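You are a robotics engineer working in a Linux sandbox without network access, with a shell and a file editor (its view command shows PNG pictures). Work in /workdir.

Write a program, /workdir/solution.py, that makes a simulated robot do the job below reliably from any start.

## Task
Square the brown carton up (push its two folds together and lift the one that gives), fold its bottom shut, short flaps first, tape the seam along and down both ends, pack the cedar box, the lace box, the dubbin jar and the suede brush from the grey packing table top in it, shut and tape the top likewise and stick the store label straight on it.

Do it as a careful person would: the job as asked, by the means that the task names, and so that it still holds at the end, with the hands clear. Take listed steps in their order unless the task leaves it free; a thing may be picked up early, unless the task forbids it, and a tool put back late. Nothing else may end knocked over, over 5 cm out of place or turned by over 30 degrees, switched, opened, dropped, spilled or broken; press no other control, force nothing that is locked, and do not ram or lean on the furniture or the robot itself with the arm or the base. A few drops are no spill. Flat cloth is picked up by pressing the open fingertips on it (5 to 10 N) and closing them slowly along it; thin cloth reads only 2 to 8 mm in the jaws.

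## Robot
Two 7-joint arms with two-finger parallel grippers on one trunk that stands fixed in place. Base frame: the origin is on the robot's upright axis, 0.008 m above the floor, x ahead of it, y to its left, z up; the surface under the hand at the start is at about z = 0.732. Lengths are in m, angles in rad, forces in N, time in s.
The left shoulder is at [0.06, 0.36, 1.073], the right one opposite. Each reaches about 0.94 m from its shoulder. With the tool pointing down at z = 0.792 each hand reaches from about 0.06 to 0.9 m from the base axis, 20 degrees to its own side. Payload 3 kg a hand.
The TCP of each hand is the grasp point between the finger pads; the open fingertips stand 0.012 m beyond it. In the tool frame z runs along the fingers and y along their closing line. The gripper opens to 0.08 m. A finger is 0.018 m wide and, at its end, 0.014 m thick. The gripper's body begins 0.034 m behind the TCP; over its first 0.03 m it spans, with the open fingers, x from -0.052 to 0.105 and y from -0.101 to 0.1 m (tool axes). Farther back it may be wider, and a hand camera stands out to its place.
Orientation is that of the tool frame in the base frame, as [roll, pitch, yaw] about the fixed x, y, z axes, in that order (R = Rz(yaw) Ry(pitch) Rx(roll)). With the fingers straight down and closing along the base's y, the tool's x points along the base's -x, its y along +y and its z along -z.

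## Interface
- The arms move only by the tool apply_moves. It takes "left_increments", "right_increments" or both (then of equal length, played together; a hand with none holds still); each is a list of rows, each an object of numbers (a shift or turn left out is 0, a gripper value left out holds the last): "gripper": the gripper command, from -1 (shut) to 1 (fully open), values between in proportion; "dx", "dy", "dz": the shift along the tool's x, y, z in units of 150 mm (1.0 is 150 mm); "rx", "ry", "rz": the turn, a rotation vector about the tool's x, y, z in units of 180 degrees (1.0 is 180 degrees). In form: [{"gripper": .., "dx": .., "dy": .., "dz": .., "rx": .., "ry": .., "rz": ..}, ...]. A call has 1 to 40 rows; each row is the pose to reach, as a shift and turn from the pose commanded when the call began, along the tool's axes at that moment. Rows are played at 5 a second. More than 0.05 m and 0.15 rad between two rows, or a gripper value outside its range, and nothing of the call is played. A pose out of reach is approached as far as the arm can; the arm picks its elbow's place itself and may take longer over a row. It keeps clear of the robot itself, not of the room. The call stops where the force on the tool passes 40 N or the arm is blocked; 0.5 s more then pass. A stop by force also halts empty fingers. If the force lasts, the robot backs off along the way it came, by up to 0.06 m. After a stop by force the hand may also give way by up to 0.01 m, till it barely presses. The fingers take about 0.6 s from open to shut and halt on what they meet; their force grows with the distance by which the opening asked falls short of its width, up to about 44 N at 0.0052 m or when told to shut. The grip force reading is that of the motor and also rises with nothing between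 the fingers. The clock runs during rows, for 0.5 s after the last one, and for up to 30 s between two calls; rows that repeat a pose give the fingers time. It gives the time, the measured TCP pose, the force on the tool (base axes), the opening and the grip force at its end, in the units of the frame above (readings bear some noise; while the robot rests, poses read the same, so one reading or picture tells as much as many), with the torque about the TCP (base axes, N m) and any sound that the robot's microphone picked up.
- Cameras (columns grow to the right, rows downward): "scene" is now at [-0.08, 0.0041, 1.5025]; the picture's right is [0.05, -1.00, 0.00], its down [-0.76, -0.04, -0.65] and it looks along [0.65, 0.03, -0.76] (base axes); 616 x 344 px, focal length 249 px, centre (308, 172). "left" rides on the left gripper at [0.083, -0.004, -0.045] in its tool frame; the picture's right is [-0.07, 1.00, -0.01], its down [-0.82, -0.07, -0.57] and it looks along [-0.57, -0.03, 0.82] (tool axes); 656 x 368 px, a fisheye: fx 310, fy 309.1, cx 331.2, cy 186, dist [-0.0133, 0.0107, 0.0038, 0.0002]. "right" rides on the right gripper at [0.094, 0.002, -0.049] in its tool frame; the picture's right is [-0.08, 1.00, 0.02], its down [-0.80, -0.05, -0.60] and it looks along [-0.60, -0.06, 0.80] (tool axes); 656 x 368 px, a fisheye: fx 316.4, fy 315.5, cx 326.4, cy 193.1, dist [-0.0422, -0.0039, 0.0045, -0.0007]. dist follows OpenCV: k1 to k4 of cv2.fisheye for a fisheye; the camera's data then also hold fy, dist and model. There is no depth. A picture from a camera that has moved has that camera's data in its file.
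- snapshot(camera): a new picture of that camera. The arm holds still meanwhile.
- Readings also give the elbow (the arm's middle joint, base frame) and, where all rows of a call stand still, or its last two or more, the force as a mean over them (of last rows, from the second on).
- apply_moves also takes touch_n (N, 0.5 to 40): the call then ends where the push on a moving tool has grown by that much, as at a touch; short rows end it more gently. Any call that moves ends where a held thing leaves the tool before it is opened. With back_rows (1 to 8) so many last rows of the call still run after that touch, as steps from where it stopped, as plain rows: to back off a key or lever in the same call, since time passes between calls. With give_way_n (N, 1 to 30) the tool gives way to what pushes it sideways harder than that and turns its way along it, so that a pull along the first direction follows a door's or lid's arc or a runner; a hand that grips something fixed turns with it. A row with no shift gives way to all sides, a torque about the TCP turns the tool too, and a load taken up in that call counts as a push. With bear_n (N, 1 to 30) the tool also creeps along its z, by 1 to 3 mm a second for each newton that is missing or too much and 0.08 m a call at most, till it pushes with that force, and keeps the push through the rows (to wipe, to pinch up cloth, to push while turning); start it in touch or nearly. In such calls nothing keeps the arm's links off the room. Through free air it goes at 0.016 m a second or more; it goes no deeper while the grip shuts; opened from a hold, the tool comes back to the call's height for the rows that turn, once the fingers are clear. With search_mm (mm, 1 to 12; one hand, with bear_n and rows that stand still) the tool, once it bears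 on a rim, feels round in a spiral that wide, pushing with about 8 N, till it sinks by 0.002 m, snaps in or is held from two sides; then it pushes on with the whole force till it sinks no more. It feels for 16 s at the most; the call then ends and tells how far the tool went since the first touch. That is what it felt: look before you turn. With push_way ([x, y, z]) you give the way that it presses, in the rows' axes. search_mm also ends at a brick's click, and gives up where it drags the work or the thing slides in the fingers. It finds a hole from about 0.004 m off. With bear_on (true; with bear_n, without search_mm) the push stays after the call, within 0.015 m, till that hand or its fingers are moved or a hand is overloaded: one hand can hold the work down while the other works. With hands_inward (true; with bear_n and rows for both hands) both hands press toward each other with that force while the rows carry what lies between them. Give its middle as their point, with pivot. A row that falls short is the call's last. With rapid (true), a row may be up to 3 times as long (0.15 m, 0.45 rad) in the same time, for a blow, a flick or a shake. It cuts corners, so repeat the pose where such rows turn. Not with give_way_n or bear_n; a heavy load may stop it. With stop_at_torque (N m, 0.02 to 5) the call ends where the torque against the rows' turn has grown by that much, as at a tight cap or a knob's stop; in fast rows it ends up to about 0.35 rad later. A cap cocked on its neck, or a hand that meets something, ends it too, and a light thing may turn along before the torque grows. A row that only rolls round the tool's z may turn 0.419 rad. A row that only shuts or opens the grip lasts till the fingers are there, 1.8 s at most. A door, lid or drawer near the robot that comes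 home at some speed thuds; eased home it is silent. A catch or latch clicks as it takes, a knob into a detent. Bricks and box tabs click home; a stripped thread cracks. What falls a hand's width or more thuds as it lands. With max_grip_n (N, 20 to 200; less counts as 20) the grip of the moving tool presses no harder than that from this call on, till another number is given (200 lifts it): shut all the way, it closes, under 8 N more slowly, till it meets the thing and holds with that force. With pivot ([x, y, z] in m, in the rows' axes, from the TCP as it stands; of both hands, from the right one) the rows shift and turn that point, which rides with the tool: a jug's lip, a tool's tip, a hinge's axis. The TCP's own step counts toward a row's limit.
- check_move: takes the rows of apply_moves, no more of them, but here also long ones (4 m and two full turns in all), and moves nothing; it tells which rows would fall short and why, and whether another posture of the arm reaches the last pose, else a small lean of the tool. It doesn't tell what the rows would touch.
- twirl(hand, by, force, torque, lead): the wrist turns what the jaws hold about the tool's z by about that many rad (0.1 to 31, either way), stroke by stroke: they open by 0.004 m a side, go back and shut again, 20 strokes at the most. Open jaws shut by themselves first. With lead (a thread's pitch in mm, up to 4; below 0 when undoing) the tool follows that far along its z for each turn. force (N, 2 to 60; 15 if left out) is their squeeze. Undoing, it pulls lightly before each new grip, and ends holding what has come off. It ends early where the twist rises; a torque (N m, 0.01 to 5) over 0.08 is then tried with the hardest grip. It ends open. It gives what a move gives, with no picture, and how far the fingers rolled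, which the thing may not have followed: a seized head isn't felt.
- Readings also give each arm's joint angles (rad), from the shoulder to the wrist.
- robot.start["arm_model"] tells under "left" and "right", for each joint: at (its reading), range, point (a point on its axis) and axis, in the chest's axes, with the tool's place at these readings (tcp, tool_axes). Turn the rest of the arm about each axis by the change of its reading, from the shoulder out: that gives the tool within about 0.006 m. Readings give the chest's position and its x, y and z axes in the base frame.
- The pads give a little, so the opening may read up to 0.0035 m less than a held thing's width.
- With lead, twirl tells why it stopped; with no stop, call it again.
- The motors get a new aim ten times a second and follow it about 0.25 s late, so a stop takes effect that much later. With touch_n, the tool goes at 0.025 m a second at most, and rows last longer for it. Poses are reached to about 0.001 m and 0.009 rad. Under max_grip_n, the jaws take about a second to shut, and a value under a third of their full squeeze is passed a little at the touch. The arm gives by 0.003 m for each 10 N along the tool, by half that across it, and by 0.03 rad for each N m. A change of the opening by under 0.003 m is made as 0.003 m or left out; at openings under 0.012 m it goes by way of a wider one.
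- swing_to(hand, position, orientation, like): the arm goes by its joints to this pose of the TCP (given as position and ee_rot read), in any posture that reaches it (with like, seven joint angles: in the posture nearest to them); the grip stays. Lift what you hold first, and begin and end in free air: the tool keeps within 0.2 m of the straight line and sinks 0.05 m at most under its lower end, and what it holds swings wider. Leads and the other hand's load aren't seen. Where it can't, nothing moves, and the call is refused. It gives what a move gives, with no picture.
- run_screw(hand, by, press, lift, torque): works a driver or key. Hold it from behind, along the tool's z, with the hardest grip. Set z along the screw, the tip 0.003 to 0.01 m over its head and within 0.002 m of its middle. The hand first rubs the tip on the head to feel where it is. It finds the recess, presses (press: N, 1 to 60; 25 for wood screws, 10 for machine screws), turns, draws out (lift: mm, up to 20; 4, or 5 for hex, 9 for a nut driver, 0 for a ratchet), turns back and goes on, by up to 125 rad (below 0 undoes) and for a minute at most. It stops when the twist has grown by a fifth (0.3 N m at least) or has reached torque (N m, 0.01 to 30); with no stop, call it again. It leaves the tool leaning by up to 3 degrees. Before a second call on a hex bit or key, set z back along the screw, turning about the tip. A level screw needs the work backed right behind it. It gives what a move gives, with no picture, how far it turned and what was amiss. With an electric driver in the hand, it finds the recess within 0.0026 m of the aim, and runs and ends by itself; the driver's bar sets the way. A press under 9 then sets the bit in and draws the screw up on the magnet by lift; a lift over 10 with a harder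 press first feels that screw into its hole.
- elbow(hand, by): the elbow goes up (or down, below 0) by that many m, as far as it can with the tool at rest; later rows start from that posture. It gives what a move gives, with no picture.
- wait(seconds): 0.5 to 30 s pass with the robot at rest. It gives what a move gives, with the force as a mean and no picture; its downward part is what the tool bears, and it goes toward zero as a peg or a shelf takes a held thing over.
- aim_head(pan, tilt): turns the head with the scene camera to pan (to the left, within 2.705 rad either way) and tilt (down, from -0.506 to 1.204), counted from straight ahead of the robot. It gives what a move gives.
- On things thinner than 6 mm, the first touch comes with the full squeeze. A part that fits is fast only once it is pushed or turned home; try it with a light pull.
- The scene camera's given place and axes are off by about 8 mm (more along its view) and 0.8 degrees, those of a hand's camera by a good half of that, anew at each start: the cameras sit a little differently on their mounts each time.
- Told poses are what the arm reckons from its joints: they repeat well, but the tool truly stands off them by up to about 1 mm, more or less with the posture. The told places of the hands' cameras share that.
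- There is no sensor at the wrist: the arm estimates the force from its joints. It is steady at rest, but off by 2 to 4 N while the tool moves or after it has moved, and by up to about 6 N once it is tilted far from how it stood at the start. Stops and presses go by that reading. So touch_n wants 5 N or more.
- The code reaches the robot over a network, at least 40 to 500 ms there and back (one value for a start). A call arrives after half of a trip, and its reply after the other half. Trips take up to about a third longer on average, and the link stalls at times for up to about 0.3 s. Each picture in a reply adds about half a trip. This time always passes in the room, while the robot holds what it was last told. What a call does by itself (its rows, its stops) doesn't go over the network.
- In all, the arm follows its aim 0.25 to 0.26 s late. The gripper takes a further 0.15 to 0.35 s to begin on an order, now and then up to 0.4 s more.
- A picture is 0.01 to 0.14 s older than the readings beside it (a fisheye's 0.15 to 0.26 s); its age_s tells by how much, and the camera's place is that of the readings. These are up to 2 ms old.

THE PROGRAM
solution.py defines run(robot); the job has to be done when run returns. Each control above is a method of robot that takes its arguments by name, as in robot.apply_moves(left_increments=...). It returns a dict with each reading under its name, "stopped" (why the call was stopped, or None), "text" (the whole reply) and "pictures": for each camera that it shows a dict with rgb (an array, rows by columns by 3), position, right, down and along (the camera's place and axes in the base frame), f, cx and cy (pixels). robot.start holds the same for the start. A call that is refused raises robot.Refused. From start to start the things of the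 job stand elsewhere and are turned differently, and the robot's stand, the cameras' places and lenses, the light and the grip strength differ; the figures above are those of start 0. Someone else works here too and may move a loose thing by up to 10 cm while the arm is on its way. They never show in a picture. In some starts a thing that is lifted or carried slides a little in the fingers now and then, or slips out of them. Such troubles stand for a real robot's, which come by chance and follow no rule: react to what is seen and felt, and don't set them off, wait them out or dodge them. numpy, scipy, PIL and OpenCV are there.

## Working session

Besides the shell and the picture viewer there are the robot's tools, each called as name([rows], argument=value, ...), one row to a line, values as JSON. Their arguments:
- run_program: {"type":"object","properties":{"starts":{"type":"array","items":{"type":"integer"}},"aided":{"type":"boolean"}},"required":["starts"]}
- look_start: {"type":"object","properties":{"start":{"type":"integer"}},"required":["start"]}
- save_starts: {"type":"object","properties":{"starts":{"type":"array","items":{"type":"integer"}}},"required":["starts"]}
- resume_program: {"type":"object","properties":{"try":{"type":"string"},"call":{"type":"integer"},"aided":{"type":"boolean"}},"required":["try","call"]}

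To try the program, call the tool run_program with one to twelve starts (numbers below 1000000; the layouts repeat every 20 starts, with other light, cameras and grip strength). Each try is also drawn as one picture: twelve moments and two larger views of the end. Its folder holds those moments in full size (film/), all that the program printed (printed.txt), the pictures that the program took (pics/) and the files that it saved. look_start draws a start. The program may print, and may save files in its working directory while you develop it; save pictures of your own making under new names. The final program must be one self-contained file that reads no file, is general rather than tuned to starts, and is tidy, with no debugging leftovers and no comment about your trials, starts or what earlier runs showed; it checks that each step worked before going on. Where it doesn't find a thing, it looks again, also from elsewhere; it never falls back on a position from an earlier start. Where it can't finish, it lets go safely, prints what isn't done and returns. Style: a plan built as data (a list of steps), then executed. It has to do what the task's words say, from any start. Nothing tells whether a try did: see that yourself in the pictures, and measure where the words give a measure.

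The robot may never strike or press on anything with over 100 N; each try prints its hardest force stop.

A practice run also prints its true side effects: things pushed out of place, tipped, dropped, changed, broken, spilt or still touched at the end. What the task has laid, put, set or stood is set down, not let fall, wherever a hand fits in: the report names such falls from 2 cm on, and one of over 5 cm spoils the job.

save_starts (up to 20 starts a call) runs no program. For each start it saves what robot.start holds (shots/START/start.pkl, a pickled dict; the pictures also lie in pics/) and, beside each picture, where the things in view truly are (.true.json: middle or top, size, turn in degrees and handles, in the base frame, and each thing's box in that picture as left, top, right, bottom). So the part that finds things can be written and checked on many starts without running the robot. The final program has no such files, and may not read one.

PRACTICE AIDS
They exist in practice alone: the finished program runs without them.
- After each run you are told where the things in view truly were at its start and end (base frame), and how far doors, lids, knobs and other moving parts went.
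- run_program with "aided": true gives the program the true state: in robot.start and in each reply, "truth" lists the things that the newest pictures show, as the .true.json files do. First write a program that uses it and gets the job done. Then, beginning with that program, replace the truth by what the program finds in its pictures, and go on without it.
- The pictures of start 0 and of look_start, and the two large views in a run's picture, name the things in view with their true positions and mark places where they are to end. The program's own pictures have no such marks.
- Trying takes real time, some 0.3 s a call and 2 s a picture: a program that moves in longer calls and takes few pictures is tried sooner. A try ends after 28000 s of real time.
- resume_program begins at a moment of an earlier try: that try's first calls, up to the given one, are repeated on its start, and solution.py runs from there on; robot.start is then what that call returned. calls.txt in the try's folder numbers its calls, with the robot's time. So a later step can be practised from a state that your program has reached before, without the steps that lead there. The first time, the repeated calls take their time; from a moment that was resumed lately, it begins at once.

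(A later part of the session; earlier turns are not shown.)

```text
truly, at the start (base frame, m): brown carton middle [0.674, 0.003, 0.739], turned -76.0 degrees; cedar box middle [0.731, 0.35, 0.755], turned 171.0 degrees; brown carton inside top [0.631, -0.008, 0.815], turned -76.0 degrees; lace box middle [0.766, 0.243, 0.75], turned 123.0 degrees; dubbin jar middle [0.424, 0.098, 0.759], turned -125.0 degrees; suede brush middle [0.583, 0.23, 0.753], turned -171.0 degrees; store label middle [0.383, -0.528, 0.812], turned -118.0 degrees; red tape gun middle [0.549, -0.37, 0.766], turned -45.0 degrees; brown carton back bottom flap middle [0.624, -0.164, 0.748], turned to 0.0 degrees (shut 90.0, open 0.0); brown carton back wall middle [0.71, -0.142, 0.748], turned to 178.0 degrees (shut 90.0, open 0.0); brown carton front bottom flap middle [0.588, -0.018, 0.739], turned to 0.0 degrees (shut 90.0, open 0.0); brown carton left bottom flap middle [0.583, 0.017, 0.745], turned to 0.0 degrees (shut 90.0, open 0.0); label feeder middle [0.417, -0.546, 0.774], turned -118.0 degrees; brown carton left wall middle [0.666, 0.037, 0.745], turned to 2.0 degrees (shut 90.0, open 0.0); brown carton back top flap middle [0.797, -0.121, 0.748], turned to 0.0 degrees (shut 90.0, open 0.0); brown carton left top flap middle [0.748, 0.058, 0.745], turned to 0.0 degrees (shut 90.0, open 0.0)
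truly, at the end (base frame, m): brown carton middle [0.535, 0.002, 0.863], turned 4.0 degrees; cedar box middle [0.731, 0.35, 0.755], turned 171.0 degrees; brown carton inside top [0.53, 0.079, 0.908], turned 4.0 degrees; lace box middle [0.416, -0.161, 0.75], turned 117.0 degrees; dubbin jar middle [0.429, 0.441, 0.759], turned -116.0 degrees; suede brush middle [0.464, 0.336, 0.753], turned -123.0 degrees; store label middle [0.383, -0.528, 0.812], turned -118.0 degrees; red tape gun middle [0.55, -0.371, 0.766], turned -45.0 degrees; label feeder middle [0.417, -0.546, 0.774], turned -118.0 degrees; brown carton front bottom flap middle [0.533, 0.033, 0.937], turned to 52.9 degrees (shut 90.0, open 0.0); brown carton back bottom flap middle [0.534, 0.126, 0.937], turned to 53.0 degrees (shut 90.0, open 0.0)
truly, parts that move: brown carton back bottom flap turns from 90 (shut) to 0 (open) degrees: 0 at the start, -2 to 90.3 on the way, 53 at the end; brown carton back wall turns from 90 (shut) to 0 (open) degrees: 178 at the start, 52 to 178 on the way, 92.5 at the end; brown carton front bottom flap turns from 90 (shut) to 0 (open) degrees: 0 at the start, -2.4 to 90.3 on the way, 52.9 at the end; brown carton left bottom flap turns from 90 (shut) to 0 (open) degrees: 0 at the start, 0 to 98 on the way, 88.8 at the end; brown carton left wall turns from 90 (shut) to 0 (open) degrees: 2 at the start, 2 to 128 on the way, 87.5 at the end; brown carton back top flap turns from 90 (shut) to 0 (open) degrees: 0 at the start, -0.3 to 1.4 on the way, 0.9 at the end; brown carton left top flap turns from 90 (shut) to 0 (open) degrees: 0 at the start, 0 to 0 on the way, -0 at the end; brown carton right bottom flap turns from 90 (shut) to 0 (open) degrees: -0 at the start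, -0 to 96.9 on the way, 88.8 at the end
drop 0 mode 3 recovered in 103
drop 1 mode 0 recovered in 115
2 the right hand is empty
drop 2 mode 1 recovered in 189
drop 3 mode 2 recovered in 180
The carton is packed, taped and labelled.

start 111: the program ran to its end; ended at 670 s after 273 calls; force stops 0; side effects: none; picture: runs/117_start111/film.png
truly, at the start (base frame, m): brown carton middle [0.45, 0.145, 0.746], turned -98.0 degrees; cedar box middle [0.512, 0.431, 0.762], turned -165.0 degrees; brown carton inside top [0.406, 0.151, 0.823], turned -98.0 degrees; lace box middle [0.611, 0.337, 0.757], turned 40.0 degrees; dubbin jar middle [0.468, 0.33, 0.767], turned -58.0 degrees; suede brush middle [0.721, 0.472, 0.76], turned -84.0 degrees; store label middle [0.523, -0.374, 0.819], turned -116.0 degrees; brown carton back top flap middle [0.518, -0.016, 0.755], turned to 0.0 degrees (shut 90.0, open 0.0); brown carton back wall middle [0.43, -0.004, 0.755], turned to 178.0 degrees (shut 90.0, open 0.0); brown carton back bottom flap middle [0.342, 0.009, 0.755], turned to 0.0 degrees (shut 90.0, open 0.0); brown carton front top flap middle [0.538, 0.132, 0.746], turned to 0.0 degrees (shut 90.0, open 0.0); brown carton left top flap middle [0.539, 0.168, 0.753], turned to 0.0 degrees (shut 90.0, open 0.0); brown carton left wall middle [0.455, 0.18, 0.753], turned to 2.0 degrees (shut 90.0, open 0.0); brown carton front bottom flap middle [0.363, 0.157, 0.746], turned to 0.0 degrees (shut 90.0, open 0.0); brown carton left bottom flap middle [0.371, 0.191, 0.753], turned to 0.0 degrees (shut 90.0, open 0.0); red tape gun middle [0.551, -0.207, 0.773], turned -17.0 degrees
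truly, at the end (base frame, m): brown carton middle [0.547, -0.005, 0.871], turned 7.0 degrees; cedar box middle [0.512, 0.431, 0.762], turned -165.0 degrees; brown carton inside top [0.538, 0.071, 0.915], turned 7.0 degrees; lace box middle [0.626, 0.339, 0.757], turned 60.0 degrees; dubbin jar middle [0.468, 0.33, 0.767], turned -58.0 degrees; suede brush middle [0.66, 0.481, 0.76], turned -84.0 degrees; store label middle [0.523, -0.374, 0.819], turned -116.0 degrees; label feeder middle [0.557, -0.39, 0.782], turned -116.0 degrees; brown carton back bottom flap middle [0.539, 0.118, 0.945], turned to 53.0 degrees (shut 90.0, open 0.0)
truly, parts that move: brown carton back top flap turns from 90 (shut) to 0 (open) degrees: 0 at the start, -0.2 to 1.4 on the way, 1.3 at the end; brown carton back wall turns from 90 (shut) to 0 (open) degrees: 178 at the start, 53.2 to 178 on the way, 92.5 at the end; brown carton back bottom flap turns from 90 (shut) to 0 (open) degrees: 0 at the start, -1.9 to 90.3 on the way, 53 at the end; brown carton front top flap turns from 90 (shut) to 0 (open) degrees: 0 at the start, 0 to 6.9 on the way, 1.4 at the end; brown carton left top flap turns from 90 (shut) to 0 (open) degrees: 0 at the start, 0 to 0 on the way, -0 at the end; brown carton left wall turns from 90 (shut) to 0 (open) degrees: 2 at the start, 2 to 126.8 on the way, 87.5 at the end; brown carton front bottom flap turns from 90 (shut) to 0 (open) degrees: 0 at the start, -2.3 to 90.3 on the way, 52.9 at the end; brown carton left bottom flap turns from 90 (shut) to 0 (open) degrees: 0 at the start, 0 to 97.4 on the way, 88.7 at the end
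0 the hands have no room at the fallen tape gun
0 the hands have no room at the fallen tape gun
0 the hands have no room at the fallen tape gun
drop 0 mode 2 NOT recovered
The carton is packed, taped and labelled.

start 160: the program ran to its end; ended at 630 s after 272 calls; force stops 2, the hardest at 54 N; side effects: none; picture: runs/117_start160/film.png
truly, at the start (base frame, m): brown carton middle [0.487, 0.106, 0.734], turned -2.0 degrees; cedar box middle [0.541, 0.416, 0.75], turned -110.0 degrees; brown carton inside top [0.485, 0.061, 0.81], turned -2.0 degrees; lace box middle [0.725, 0.322, 0.745], turned -136.0 degrees; dubbin jar middle [0.53, 0.291, 0.754], turned -115.0 degrees; suede brush middle [0.418, 0.425, 0.748], turned 98.0 degrees; store label middle [0.503, -0.375, 0.807], turned -97.0 degrees; red tape gun middle [0.563, -0.223, 0.761], turned -9.0 degrees; brown carton back bottom flap middle [0.633, 0.01, 0.743], turned to 0.0 degrees (shut 90.0, open 0.0); brown carton back wall middle [0.636, 0.099, 0.743], turned to 178.0 degrees (shut 90.0, open 0.0); brown carton front bottom flap middle [0.483, 0.017, 0.734], turned to 0.0 degrees (shut 90.0, open 0.0); brown carton left top flap middle [0.455, 0.192, 0.74], turned to 0.0 degrees (shut 90.0, open 0.0); leaflet middle [0.913, 0.034, 0.864], turned -94.0 degrees; store box lid middle [0.846, -0.39, 0.858], turned -98.0 degrees; brown carton front top flap middle [0.49, 0.194, 0.734], turned to 0.0 degrees (shut 90.0, open 0.0); label feeder middle [0.54, -0.38, 0.769], turned -97.0 degrees
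truly, at the end (base frame, m): brown carton middle [0.55, -0.005, 0.858], turned 7.0 degrees; cedar box middle [0.541, 0.47, 0.75], turned -95.0 degrees; brown carton inside top [0.541, 0.071, 0.903], turned 7.0 degrees; lace box middle [0.692, 0.381, 0.745], turned 176.0 degrees; dubbin jar middle [0.643, 0.484, 0.754], turned -96.0 degrees; suede brush middle [0.418, 0.425, 0.748], turned 98.0 degrees; store label middle [0.503, -0.375, 0.807], turned -97.0 degrees; label feeder middle [0.54, -0.38, 0.769], turned -97.0 degrees; brown carton back bottom flap middle [0.542, 0.118, 0.932], turned to 53.0 degrees (shut 90.0, open 0.0)
truly, parts that move: brown carton back bottom flap turns from 90 (shut) to 0 (open) degrees: 0 at the start, -1.9 to 90.3 on the way, 53 at the end; brown carton back wall turns from 90 (shut) to 0 (open) degrees: 178 at the start, 52.5 to 178 on the way, 92.5 at the end; brown carton front bottom flap turns from 90 (shut) to 0 (open) degrees: 0 at the start, -2.4 to 90.3 on the way, 52.9 at the end; brown carton left top flap turns from 90 (shut) to 0 (open) degrees: 0 at the start, 0 to 0.4 on the way, 0.3 at the end; brown carton front top flap turns from 90 (shut) to 0 (open) degrees: 0 at the start, 0 to 6.3 on the way, 1.2 at the end; brown carton left bottom flap turns from 90 (shut) to 0 (open) degrees: 0 at the start, 0 to 97.4 on the way, 88.7 at the end; brown carton right bottom flap turns from 90 (shut) to 0 (open) degrees: -0 at the start, -0.1 to 97.5 on the way, 88.8 at the end; brown carton back top flap turns from 90 (shut) to 0 (open) degrees: 0 at the start, -0.3 to 1.1 on the way, 1.1 at the end
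0 stopped in row 17 (left hand): the force on the tool passed its limit at 54 N (the reading
0 the fingers do not get hold of the tape gun
0 stopped in row 10 (left hand): the force on the tool passed its limit at 52 N (the reading
drop 0 mode 2 NOT recovered
The carton is packed, taped and labelled.

start 161: the program ran to its end; ended at 1162 s after 473 calls; force stops 0; side effects: none; picture: runs/117_start161/film.png
truly, at the start (base frame, m): brown carton middle [0.515, 0.169, 0.734], turned -74.0 degrees; cedar box middle [0.598, 0.547, 0.75], turned 110.0 degrees; brown carton inside top [0.472, 0.157, 0.81], turned -74.0 degrees; lace box middle [0.615, 0.388, 0.745], turned 10.0 degrees; dubbin jar middle [0.738, 0.258, 0.754], turned 43.0 degrees; suede brush middle [0.496, 0.493, 0.748], turned -139.0 degrees; store label middle [0.676, -0.384, 0.807], turned -62.0 degrees; brown carton back wall middle [0.557, 0.025, 0.743], turned to 178.0 degrees (shut 90.0, open 0.0); brown carton back bottom flap middle [0.471, 0.001, 0.743], turned to 0.0 degrees (shut 90.0, open 0.0); brown carton back top flap middle [0.642, 0.05, 0.743], turned to 0.0 degrees (shut 90.0, open 0.0); red tape gun middle [0.684, -0.185, 0.761], turned -5.0 degrees; brown carton left wall middle [0.506, 0.203, 0.74], turned to 2.0 degrees (shut 90.0, open 0.0); brown carton front bottom flap middle [0.43, 0.145, 0.734], turned to 0.0 degrees (shut 90.0, open 0.0); brown carton left top flap middle [0.587, 0.226, 0.74], turned to 0.0 degrees (shut 90.0, open 0.0); brown carton front top flap middle [0.601, 0.194, 0.734], turned to 0.0 degrees (shut 90.0, open 0.0); brown carton left bottom flap middle [0.424, 0.18, 0.74], turned to 0.0 degrees (shut 90.0, open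 0.0)
truly, at the end (base frame, m): brown carton middle [0.523, 0.022, 0.858], turned 3.0 degrees; cedar box middle [0.598, 0.547, 0.75], turned 110.0 degrees; brown carton inside top [0.52, 0.098, 0.903], turned 3.0 degrees; lace box middle [0.615, 0.388, 0.745], turned 10.0 degrees; dubbin jar middle [0.738, 0.258, 0.754], turned 43.0 degrees; suede brush middle [0.496, 0.493, 0.748], turned -139.0 degrees; store label middle [0.676, -0.384, 0.807], turned -62.0 degrees; brown carton front bottom flap middle [0.522, 0.06, 0.909], turned to 90.3 degrees (shut 90.0, open 0.0); red tape gun middle [0.683, -0.184, 0.761], turned -4.0 degrees; brown carton right bottom flap middle [0.596, 0.104, 0.905], turned to 90.0 degrees (shut 90.0, open 0.0); brown carton right wall middle [0.635, 0.104, 0.858], turned to 87.4 degrees (shut 90.0, open 0.0); label feeder middle [0.709, -0.366, 0.769], turned -62.0 degrees; brown carton left bottom flap middle [0.449, 0.093, 0.905], turned to 90.0 degrees (shut 90.0, open 0.0); brown carton front top flap middle [0.523, 0.022, 0.769], turned to 0.4 degrees (shut 90.0, open 0.0); brown carton back bottom flap middle [0.524, 0.137, 0.909], turned to 90.3 degrees (shut 90.0, open 0.0); brown carton left wall middle [0.411, 0.093, 0.858], turned to 87.4 degrees (shut 90.0, open 0.0)
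truly, parts that move: brown carton back wall turns from 90 (shut) to 0 (open) degrees: 178 at the start, 52.6 to 178 on the way, 92.6 at the end; brown carton back bottom flap turns from 90 (shut) to 0 (open) degrees: 0 at the start, -2 to 90.3 on the way, 90.3 at the end; brown carton back top flap turns from 90 (shut) to 0 (open) degrees: 0 at the start, -0.4 to 1.3 on the way, 0 at the end; brown carton left wall turns from 90 (shut) to 0 (open) degrees: 2 at the start, 2 to 127.4 on the way, 87.4 at the end; brown carton front bottom flap turns from 90 (shut) to 0 (open) degrees: 0 at the start, -2.3 to 90.3 on the way, 90.3 at the end; brown carton left top flap turns from 90 (shut) to 0 (open) degrees: 0 at the start, 0 to 0 on the way, 0 at the end; brown carton front top flap turns from 90 (shut) to 0 (open) degrees: 0 at the start, -0.7 to 7.3 on the way, 0.4 at the end; brown carton left bottom flap turns from 90 (shut) to 0 (open) degrees: 0 at the start, 0 to 97.8 on the way, 90 at the end
drop 0 mode 2 recovered in 169
1 the right hand is empty
drop 1 mode 3 recovered in 214
drop 2 mode 0 recovered in 124
drop 3 mode 1 recovered in 170
The carton is packed, taped and labelled.

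start 153: the program ran to its end; ended at 1234 s after 530 calls; force stops 0; side effects: none; picture: runs/117_start153/film.png
truly, at the start (base frame, m): brown carton middle [0.45, 0.117, 0.746], turned -69.0 degrees; cedar box middle [0.621, 0.551, 0.763], turned -12.0 degrees; brown carton inside top [0.408, 0.101, 0.823], turned -69.0 degrees; lace box middle [0.605, 0.301, 0.758], turned 87.0 degrees; dubbin jar middle [0.514, 0.465, 0.767], turned 62.0 degrees; suede brush middle [0.454, 0.321, 0.761], turned 11.0 degrees; store label middle [0.644, -0.357, 0.82], turned -73.0 degrees; brown carton back wall middle [0.503, -0.023, 0.756], turned to 178.0 degrees (shut 90.0, open 0.0); brown carton back bottom flap middle [0.42, -0.055, 0.756], turned to 0.0 degrees (shut 90.0, open 0.0); brown carton back top flap middle [0.586, 0.008, 0.756], turned to 0.0 degrees (shut 90.0, open 0.0); red tape gun middle [0.512, -0.213, 0.774], turned 14.0 degrees; brown carton front bottom flap middle [0.367, 0.086, 0.746], turned to 0.0 degrees (shut 90.0, open 0.0); brown carton left wall middle [0.437, 0.15, 0.753], turned to 2.0 degrees (shut 90.0, open 0.0); brown carton left bottom flap middle [0.358, 0.12, 0.753], turned to 0.0 degrees (shut 90.0, open 0.0); brown carton front top flap middle [0.533, 0.148, 0.746], turned to 0.0 degrees (shut 90.0, open 0.0); brown carton left top flap middle [0.517, 0.18, 0.753], turned to 0.0 degrees (shut 90.0, open 0.0)
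truly, at the end (base frame, m): brown carton middle [0.535, 0.035, 0.871], turned 3.0 degrees; cedar box middle [0.621, 0.551, 0.763], turned -12.0 degrees; brown carton inside top [0.531, 0.112, 0.916], turned 3.0 degrees; lace box middle [0.614, 0.393, 0.758], turned 96.0 degrees; dubbin jar middle [0.514, 0.465, 0.767], turned 62.0 degrees; suede brush middle [0.459, 0.355, 0.761], turned 66.0 degrees; store label middle [0.644, -0.357, 0.82], turned -73.0 degrees; red tape gun middle [0.513, -0.228, 0.774], turned 25.0 degrees; brown carton front bottom flap middle [0.533, 0.073, 0.929], turned to 78.4 degrees (shut 90.0, open 0.0); brown carton left bottom flap middle [0.46, 0.107, 0.918], turned to 89.4 degrees (shut 90.0, open 0.0); brown carton left wall middle [0.422, 0.107, 0.871], turned to 87.4 degrees (shut 90.0, open 0.0); label feeder middle [0.681, -0.346, 0.782], turned -73.0 degrees; brown carton front top flap middle [0.535, 0.036, 0.782], turned to 0.1 degrees (shut 90.0, open 0.0); brown carton back bottom flap middle [0.535, 0.152, 0.929], turned to 78.7 degrees (shut 90.0, open 0.0); brown carton back wall middle [0.533, 0.189, 0.871], turned to 92.6 degrees (shut 90.0, open 0.0); brown carton left top flap middle [0.422, 0.107, 0.786], turned to 0.0 degrees (shut 90.0, open 0.0)
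truly, parts that move: brown carton back wall turns from 90 (shut) to 0 (open) degrees: 178 at the start, 52.4 to 178 on the way, 92.6 at the end; brown carton back bottom flap turns from 90 (shut) to 0 (open) degrees: 0 at the start, -1.9 to 90.3 on the way, 78.7 at the end; brown carton back top flap turns from 90 (shut) to 0 (open) degrees: 0 at the start, -0.4 to 1.3 on the way, 0.9 at the end; brown carton front bottom flap turns from 90 (shut) to 0 (open) degrees: 0 at the start, -2.5 to 90.3 on the way, 78.4 at the end; brown carton left wall turns from 90 (shut) to 0 (open) degrees: 2 at the start, 2 to 127.6 on the way, 87.4 at the end; brown carton left bottom flap turns from 90 (shut) to 0 (open) degrees: 0 at the start, 0 to 96.9 on the way, 89.4 at the end; brown carton front top flap turns from 90 (shut) to 0 (open) degrees: 0 at the start, -0.1 to 7.2 on the way, 0.1 at the end; brown carton left top flap turns from 90 (shut) to 0 (open) degrees: 0 at the start, 0 to 0 on the way, 0 at the end
drop 0 mode 3 recovered in 202
drop 1 mode 0 recovered in 100
drop 2 mode 1 recovered in 110
3 the fingers do not get hold of the tape gun
3 the fingers do not get hold of the tape gun
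drop 3 mode 2 recovered in 254
The carton is packed, taped and labelled.

start 155: the program ran to its end; ended at 932 s after 424 calls; force stops 1, the hardest at 40 N; side effects: none; picture: runs/117_start155/film.png
truly, at the start (base frame, m): brown carton middle [0.592, 0.039, 0.742], turned -52.0 degrees; cedar box middle [0.571, 0.498, 0.759], turned -10.0 degrees; brown carton inside top [0.557, 0.012, 0.819], turned -52.0 degrees; lace box middle [0.783, 0.422, 0.754], turned 18.0 degrees; dubbin jar middle [0.654, 0.27, 0.763], turned 43.0 degrees; suede brush middle [0.56, 0.288, 0.757], turned -93.0 degrees; store label middle [0.51, -0.435, 0.816], turned -95.0 degrees; red tape gun middle [0.526, -0.265, 0.77], turned 5.0 degrees; brown carton back bottom flap middle [0.614, -0.134, 0.751], turned to 0.0 degrees (shut 90.0, open 0.0); brown carton back wall middle [0.684, -0.079, 0.751], turned to 178.0 degrees (shut 90.0, open 0.0); brown carton front bottom flap middle [0.522, -0.015, 0.742], turned to 0.0 degrees (shut 90.0, open 0.0); brown carton left bottom flap middle [0.504, 0.015, 0.749], turned to 0.0 degrees (shut 90.0, open 0.0); brown carton back top flap middle [0.754, -0.025, 0.751], turned to 0.0 degrees (shut 90.0, open 0.0); brown carton left wall middle [0.571, 0.067, 0.749], turned to 2.0 degrees (shut 90.0, open 0.0); brown carton left top flap middle [0.638, 0.119, 0.749], turned to 0.0 degrees (shut 90.0, open 0.0); label feeder middle [0.547, -0.439, 0.778], turned -95.0 degrees
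truly, at the end (base frame, m): brown carton middle [0.528, -0.007, 0.867], turned 3.0 degrees; cedar box middle [0.571, 0.498, 0.759], turned -10.0 degrees; brown carton inside top [0.524, 0.069, 0.912], turned 3.0 degrees; lace box middle [0.783, 0.422, 0.754], turned 18.0 degrees; dubbin jar middle [0.716, 0.303, 0.763], turned 56.0 degrees; suede brush middle [0.49, 0.381, 0.757], turned -100.0 degrees; store label middle [0.51, -0.435, 0.816], turned -95.0 degrees; label feeder middle [0.548, -0.439, 0.778], turned -95.0 degrees; brown carton back bottom flap middle [0.529, 0.116, 0.941], turned to 53.0 degrees (shut 90.0, open 0.0)
truly, parts that move: brown carton back bottom flap turns from 90 (shut) to 0 (open) degrees: 0 at the start, -1.9 to 90.3 on the way, 53 at the end; brown carton back wall turns from 90 (shut) to 0 (open) degrees: 178 at the start, 52 to 178 on the way, 92.5 at the end; brown carton front bottom flap turns from 90 (shut) to 0 (open) degrees: 0 at the start, -2.3 to 90.3 on the way, 52.9 at the end; brown carton left bottom flap turns from 90 (shut) to 0 (open) degrees: 0 at the start, 0 to 96.7 on the way, 88.7 at the end; brown carton back top flap turns from 90 (shut) to 0 (open) degrees: 0 at the start, -0.1 to 1.1 on the way, 0.8 at the end; brown carton left wall turns from 90 (shut) to 0 (open) degrees: 2 at the start, 2 to 128 on the way, 87.5 at the end; brown carton left top flap turns from 90 (shut) to 0 (open) degrees: 0 at the start, 0 to 0.3 on the way, 0.3 at the end; brown carton front top flap turns from 90 (shut) to 0 (open) degrees: 0 at the start, 0 to 6.2 on the way, 1.4 at the end
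drop 0 mode 3 recovered in 28
drop 1 mode 0 recovered in 107
drop 2 mode 1 recovered in 97
3 the hands have no room at the fallen tape gun
3 the hands have no room at the fallen tape gun
3 the hands have no room at the fallen tape gun
drop 3 mode 2 NOT recovered
The carton is packed, taped and labelled.
```

```bash
cd /workdir && cp -r src src_117 && wc -l src/* && ls runs | grep '^117' && for d in runs/117_start*; do echo "== $d"; grep -E '^(DROP|FAIL)' $d/log.txt | cut -c1-200; done | head -150
```

```text
    68 src/00_head.py
   188 src/10_geom.py
   176 src/20_arms.py
   202 src/30_poses.py
   201 src/40_camera.py
   184 src/45_shapes.py
   254 src/50_layout.py
   184 src/52_gun.py
   141 src/55_bench.py
   776 src/60_steps.py
    61 src/70_plan.py
  2435 total
117_start111
117_start152
117_start153
117_start154
117_start155
117_start157
117_start158
117_start159
117_start160
117_start161
117_start162
117_start163
== runs/117_start111
DROP 2 0.2
FAIL Trouble('the hands have no room at the fallen tape gun') [2546, 2062, 66]
FAIL Trouble('the hands have no room at the fallen tape gun') [2546, 2062, 66]
FAIL Trouble('the hands have no room at the fallen tape gun') [2546, 2062, 66]
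== runs/117_start152
DROP 2 0.06
DROP 3 0.46
DROP 0 0.89
FAIL Slipped('the right hand is empty') [2546, 2064, 1988, 372, 357, 420]
FAIL Trouble('the fingers do not get hold of the tape gun') [2546, 2064, 1986, 1972, 66]
FAIL Trouble('the fingers do not get hold of the tape gun') [2546, 2064, 1986, 1972, 66]
FAIL Trouble('the fingers do not get hold of the tape gun') [2546, 2064, 1986, 1972, 66]
== runs/117_start153
DROP 3 0.78
DROP 0 0.22
DROP 1 0.37
DROP 2 0.31
FAIL Trouble('the fingers do not get hold of the tape gun') [2546, 2064, 1986, 1972, 66]
FAIL Trouble('the fingers do not get hold of the tape gun') [2546, 2064, 1986, 1972, 66]
== runs/117_start154
DROP 0 0.27
DROP 1 0.99
FAIL Slipped('the right hand is empty') [2546, 2064, 1988, 372, 357, 420]
DROP 2 0.04
== runs/117_start155
DROP 0 0.66
DROP 1 0.25
DROP 2 0.84
FAIL Trouble('the hands have no room at the fallen tape gun') [2546, 2062, 66]
FAIL Trouble('the hands have no room at the fallen tape gun') [2546, 2062, 66]
FAIL Trouble('the hands have no room at the fallen tape gun') [2546, 2062, 66]
== runs/117_start157
DROP 0 0.52
DROP 1 0.46
DROP 2 0.74
DROP 3 0.46
== runs/117_start158
DROP 0 0.15
DROP 2 0.88
FAIL Blocked('out of reach') [2546, 2064, 1715, 1507, 367]
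FAIL Blocked('out of reach') [2546, 2064, 1711, 1514, 372, 367]
FAIL Blocked('out of reach') [2546, 2064, 1711, 1514, 372, 367]
== runs/117_start159
DROP 3 0.18
FAIL Slipped('the right hand is empty') [2546, 2064, 1988, 372, 357, 420]
DROP 0 0.21
DROP 1 0.56
== runs/117_start160
DROP 2 0.83
FAIL Blocked('stopped in row 17 (left hand): the force on the tool passed its limit at 54 N (the readings are from after the stop) (hand on the other arm); the commanded pose is now the measured one')
FAIL Trouble('the fingers do not get hold of the tape gun') [2546, 2064, 1986, 1972, 66]
FAIL Blocked('stopped in row 10 (left hand): the force on the tool passed its limit at 52 N (the readings are from after the stop) (hand on the other arm); the commanded pose is now the measured one')
== runs/117_start161
DROP 2 0.2
DROP 3 0.03
FAIL Slipped('the right hand is empty') [2546, 2064, 1988, 372, 357, 420]
DROP 0 0.9
DROP 1 0.47
== runs/117_start162
DROP 3 0.83
DROP 0 0.87
DROP 1 0.74
DROP 2 0.3
FAIL Blocked('stopped in row 11 (right hand): the force on the tool passed its limit at 60 N (the readings are from after the stop) (hand on the other arm); the commanded pose is now the measured one'
FAIL Blocked('stopped in row 11 (right hand): the force on the tool passed its limit at 52 N (the readings are from after the stop) (hand on the other arm); the commanded pose is now the measured one'
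FAIL Blocked('stopped in row 11 (right hand): the force on the tool passed its limit at 64 N (the readings are from after the stop) (hand on the other arm); the commanded pose is now the measured one'
== runs/117_start163
DROP 1 0.79
DROP 2 0.97
FAIL Blocked('stopped in row 3 (left hand): the force on the tool passed its limit at 77 N (the readings are from after the stop) (hand on the other arm); the commanded pose is now the measured one') 
FAIL Trouble('the tape gun is nowhere to be seen') [2546, 2056, 1965]
FAIL Blocked('stopped in row 3 (right hand): the force on the tool passed its limit at 52 N (the readings are from after the stop) (hand on the other arm); the commanded pose is now the measured one')
```

```bash
cd /workdir && cat src/52_gun.py
```

```text
# ---------------------------------------------------------------- the tape gun, however it lies

GUN_AXLE = np.array([0.036, 0.009, GUN_WIDTH / 2])
GUN_PARTS = {
    'roll': drum(0.055, 0.056, *GUN_AXLE[:2], foot=0.004),
    'handle': block(0.13, 0.022, 0.044, -0.088, GUN_HANDLE_Y, foot=0.014),
    'roller': drum(ROLLER_RADIUS, 0.056, *GUN_ROLLER[:2], foot=0.004),
    'plate': prism([(-0.044, -0.035, 0), (0.143, -0.056, 0), (0.15, -0.042, 0), (0.058, 0.029, 0), (-0.044, 0.019, 0)],
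                   0.003 * Z),
}


@functools.lru_cache(None)
def gun_skin():
    """Points on the gun's coloured faces, their outward normals, and which are scarlet rather than orange."""
    grid = np.mgrid[-0.155:0.16:0.009, -0.067:0.07:0.009, 0.002:0.06:0.009].reshape(3, -1).T
    skin = []
    for normals, offsets in (planes_of(GUN_PARTS[part]) for part in ('roll', 'handle', 'roller')):
        heights = grid @ normals.T + offsets
        height, outward = heights.max(1, keepdims=True), normals[heights.argmax(1)]
        skin.append(np.hstack([grid - height * outward, outward])[np.abs(height[:, 0] + 0.001) < 0.0045])
    skin = np.random.default_rng(0).permutation(np.vstack(skin))
    points, normals = np.hsplit(skin[clearance(skin[:, None, :3], [GUN_PARTS['plate']]) > 0.004], 2)
    return points, normals, (points[:, 0] < -0.021) | (np.linalg.norm((points - GUN_AXLE)[:, :2], axis=1) < 0.037)


def behind_plate(eyes, points):
    """Which points of the gun its plate hides from each eye, all in the gun's frame."""
    normals, offsets = planes_of(GUN_PARTS['plate'])
    rim = np.abs(normals[:, 2]) < 0.5
    crossings = points + (eyes[:, None] - points) * points[:, 2:] / (points[:, 2:] + np.abs(eyes[:, None, 2:]))
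    return (eyes[:, 2:] < 0) & ((crossings @ normals[rim].T + offsets[rim]).max(-1) < 0)


def gun_likeness(views, axles, turns, count):
    """How well the views show the gun with its axle at each place and turned so, judged at so many points."""
    skin, normals, scarlet = (part[:count] for part in gun_skin())
    axes = turns.inv().as_matrix()
    points, normals, total = axles[:, None] + (skin - GUN_AXLE) @ axes, normals @ axes, 0
    for view in views:
        pixels = view.pixels(points)
        seen = view.shows(pixels) & ~behind_plate(turns.inv().apply(view.position - axles) + GUN_AXLE, skin)
        facing = np.maximum((unit(view.position - points) * normals).sum(-1), 0) * seen
        red, orange = sample(view.tint('scarlet'), pixels), sample(view.tint('orange'), pixels)
        likeness = (facing * (np.where(scarlet, red, orange * (1 - red)) - 0.4)).mean(1)
        total += np.maximum(likeness, likeness / 4)      # something may hide the gun from this view
    return total


def likeliest_gun(views, table, spots, part, random):
    """Breed poses, from random ones that have that part of the gun at the spots. Returns the best likeness and pose."""
    brood, corners = 500, corners_of(GUN_PARTS.values()) - GUN_AXLE

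    def above_table(axles, turns):
        sunk = table.origin[2] - axles[:, 2] - (turns.as_matrix()[:, 2] @ corners.T).min(1)
        return axles + np.outer(np.maximum(sunk, 0), Z), turns

    turns = Rotation.from_euler('xyz', random.normal(size=(len(spots), 3)) * (9, 0.4, 9))
    axles, turns = above_table(spots - turns.apply(part - GUN_AXLE), turns)
    likeness = gun_likeness(views, axles, turns, 100)
    for spread in np.geomspace(1, 0.05, 20):
        parents = np.argsort(-likeness)[np.arange(brood) % int(100 * spread)]
        change = random.normal(size=(brood, 6)) * np.linspace(0, spread, brood)[:, None]
        quarters = random.integers(1, 4, brood) * (np.arange(brood) % 5 == 4)
        turn = change[:, 3:] * (0.6, 0.2, 0.2) + np.outer(quarters, np.pi / 2 * unit(part - GUN_AXLE))
        axles, turns = above_table(axles[parents] + 0.02 * change[:, :3], turns[parents] * Rotation.from_rotvec(turn))
        likeness = gun_likeness(views, axles, turns, int(150 / spread ** 0.5))
    R = turns[likeness.argmax()].as_matrix()
    return likeness.max(), Pose(axles[likeness.argmax()] - R @ GUN_AXLE, R)


def find_fallen_gun(views, table):
    """The pose that looks most like the gun, with its handle or its hub on something scarlet; or None."""
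    random = np.random.default_rng(0)
    spots = table.world(np.mgrid[-0.1:0.6:0.01, -0.65:0.65:0.01, 0.02:0.3:0.015].reshape(3, -1).T)
    redness = np.mean([tint_at([view], 'scarlet', spots) for view in views], axis=0) ** 5 + 1e-12
    spots = random.choice(spots, 6000, p=redness / redness.sum())
    parts = [(-0.11, GUN_HANDLE_Y, GUN_WIDTH / 2), (-0.06, GUN_HANDLE_Y, GUN_WIDTH / 2), (*GUN_AXLE[:2], GUN_WIDTH)]
    likeness, gun = max((likeliest_gun(views, table, spots, part, random) for part in parts), key=lambda bred: bred[0])
    log('LIKE', likeness.round(3))  # DEV
    return gun if likeness > 0.006 * len(views) else None


def on_edge(gun):
    return abs(gun.R[2, 2]) < 0.65


def right_side_up(gun):
    """Whether it lies so or, standing on edge, can be laid so."""
    return gun.R[2, 2] > 0 or on_edge(gun)


def gun_shape(gun):
    return gun.world(wireframe(list(GUN_PARTS.values())))


def lying_gun(place, face_up=True):
    R = rot(Z, place.yaw) @ rot(X, 0 if face_up else 180)
    return Pose(place(z=GUN_WIDTH / 2) - GUN_WIDTH / 2 * R[:, 2], R)


def places_round(place, turns):
    """Places near this one, the nearest first."""
    offsets = itertools.product((-0.06, -0.03, 0, 0.06), (-0.1, -0.05, -0.02, 0, 0.02, 0.05, 0.1, 0.15), [0], turns)
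    return [place.shifted(*offset) for offset in sorted(offsets, key=lambda v: np.hypot(*v[:2]) + abs(v[3]) / 900)]


def gun_grips(hand, gun, solids, margin):
    """Poses in which a hand can lift the gun as it is: across its roll if on edge, or else behind the roll."""
    closing = gun.R[:, 2 if on_edge(gun) else 1]
    level = unit(np.cross(closing, Z))
    solids = solids + gun.put([GUN_PARTS['handle' if on_edge(gun) else 'roll'], GUN_PARTS['roller']])
    for askew, lean, side in itertools.product((0, -12, 12), (0, -15, 15, -32, 32), (1, -1)):
        R = rot(level, askew) @ pointing(level * sin(lean) + np.cross(closing, level) * cos(lean), side * level)
        if on_edge(gun):
            grip = Pose(gun.world(GUN_AXLE) - 0.033 * R[:, 2], R, JAW_LIMIT)
        else:
            grip = Pose(gun.world([-0.064, GUN_HANDLE_Y, GUN_WIDTH / 2]) - 0.006 * R[:, 2], R, 0.055)
        if all(arm_ease(hand, grip.moved(-back * R[:, 2]), solids) > margin for back in (0, 0.06)):
            yield grip


def putting_gun(gun, grip, lying):
    """Where that grip puts the gun down to lie so. A gun on edge is tipped past its balance, and sinks from there."""
    turn = lying.R @ gun.R.T
    away = unit(turn @ -Z * [1, 1, 0]) if on_edge(gun) else X
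    rim, tilt = lying.world(GUN_AXLE * [1, 1, 0]) + 0.055 * away, rot(np.cross(Z, away), 48 * on_edge(gun))
    return Pose(rim + tilt @ (lying.p + turn @ (grip.p - gun.p) - rim), tilt @ turn @ grip.R, grip.width)


def choose_carry(gun, solids, goals, hands=('right',)):
    """A hand, its grip, where it puts the gun down to lie at the first goal that it can, and the lift; or None."""
    grips = [(hand, grip) for hand in hands for grip in gun_grips(hand, gun, solids, 0.004)]
    for lying in goals if grips else ():
        for hand, grip in grips:
            put = putting_gun(gun, grip, lying)
            if arm_ease(hand, put, solids) > 0.004:
                load = np.vstack([(gun_shape(gun) - grip.p) @ grip.R, hand_points(0)])
                way = np.linspace(*[np.r_[pose.p, tip_and_twist(hand, pose.R)] for pose in (grip, put)], 14)
                room = np.vstack([Pose(v[:3], orientation(v[3:])).world(load) for v in way])
                clear = next((up for up in np.arange(0.03, 0.3, 0.03) if clearance(room + up * Z, solids) > 0.01), 0.3)
                return hand, grip, put, clear + 0.1 * (clear > 0.03)      # its nose may droop
    return None


def choose_swing(gun, solids, margin):
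    """The place of the flat gun's handle end, and the side and lean of a hand that has room to grip it; or None."""
    place = Place(gun.world([-0.135, GUN_HANDLE_Y, GUN_WIDTH / 2]) + 0.006 * Z, heading(gun.R[:, 0]))
    side, solids = -1 if right_side_up(gun) else 1, solids + gun.put([GUN_PARTS['roll'], GUN_PARTS['plate']])
    return next(((place, side, lean) for lean in (0, -20, 20, -35, 35, 50)
                 if abs(gun.R[2, 1]) < 0.5 and arm_ease('right', at_handle_end(place, side, lean), solids) > margin), None)


def laying_gun(place, length):
    """The poses in which the hand lays the hanging gun down at a place, from where its nose touches the table."""
    stages = [(30 - 1.2 * angle, -length * sin(angle), length * cos(angle)) for angle in range(10, 51, 10)]
    return [at_handle_end(place.shifted(s=GUN_HANDLE_Y), -1, *stage)
            for stage in (*stages, (-30, -0.185, 0.12), (-20, -0.135, 0.06), (-20, -0.135, 0.033))]


def roll_tops(gun):
    """Places on the highest part of the roll."""
    eye = gun.world(GUN_AXLE) + 5 * Z
    rays = np.vstack([np.zeros(3), ring(0.038, 0, count=8)]) - 5 * Z
    depths = first_hit(gun.put([GUN_PARTS['roll']]), eye, eye + rays)
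    return [Place(eye + depth * ray, heading(gun.R[:, 0]))
            for ray, depth in zip(rays, depths) if depth < depths.min() + 0.002]


def choose_shove(gun, solids, will_do):
    """A hand, its pose on the gun's roll and a shift that drags the gun to a pose that will do; or None."""
    def shift_will_do(shift):
        rolls_away = on_edge(gun) and abs(unit(shift) @ unit(gun.R[:, 2] * [1, 1, 0])) < 0.96
        return not rolls_away and will_do(gun.moved(shift))

    for hand in ('right', 'left'):
        top = max(roll_tops(gun),
                  key=lambda top: min(arm_ease(hand, dragging(top, dragging_hold(hand, top, solids)), solids), 0.008))
        way = choose_drag(hand, top, gun_shape(gun), solids, shift_will_do)
        if way:
            return hand, dragging(top, way[1]), way[0]
    return None
```

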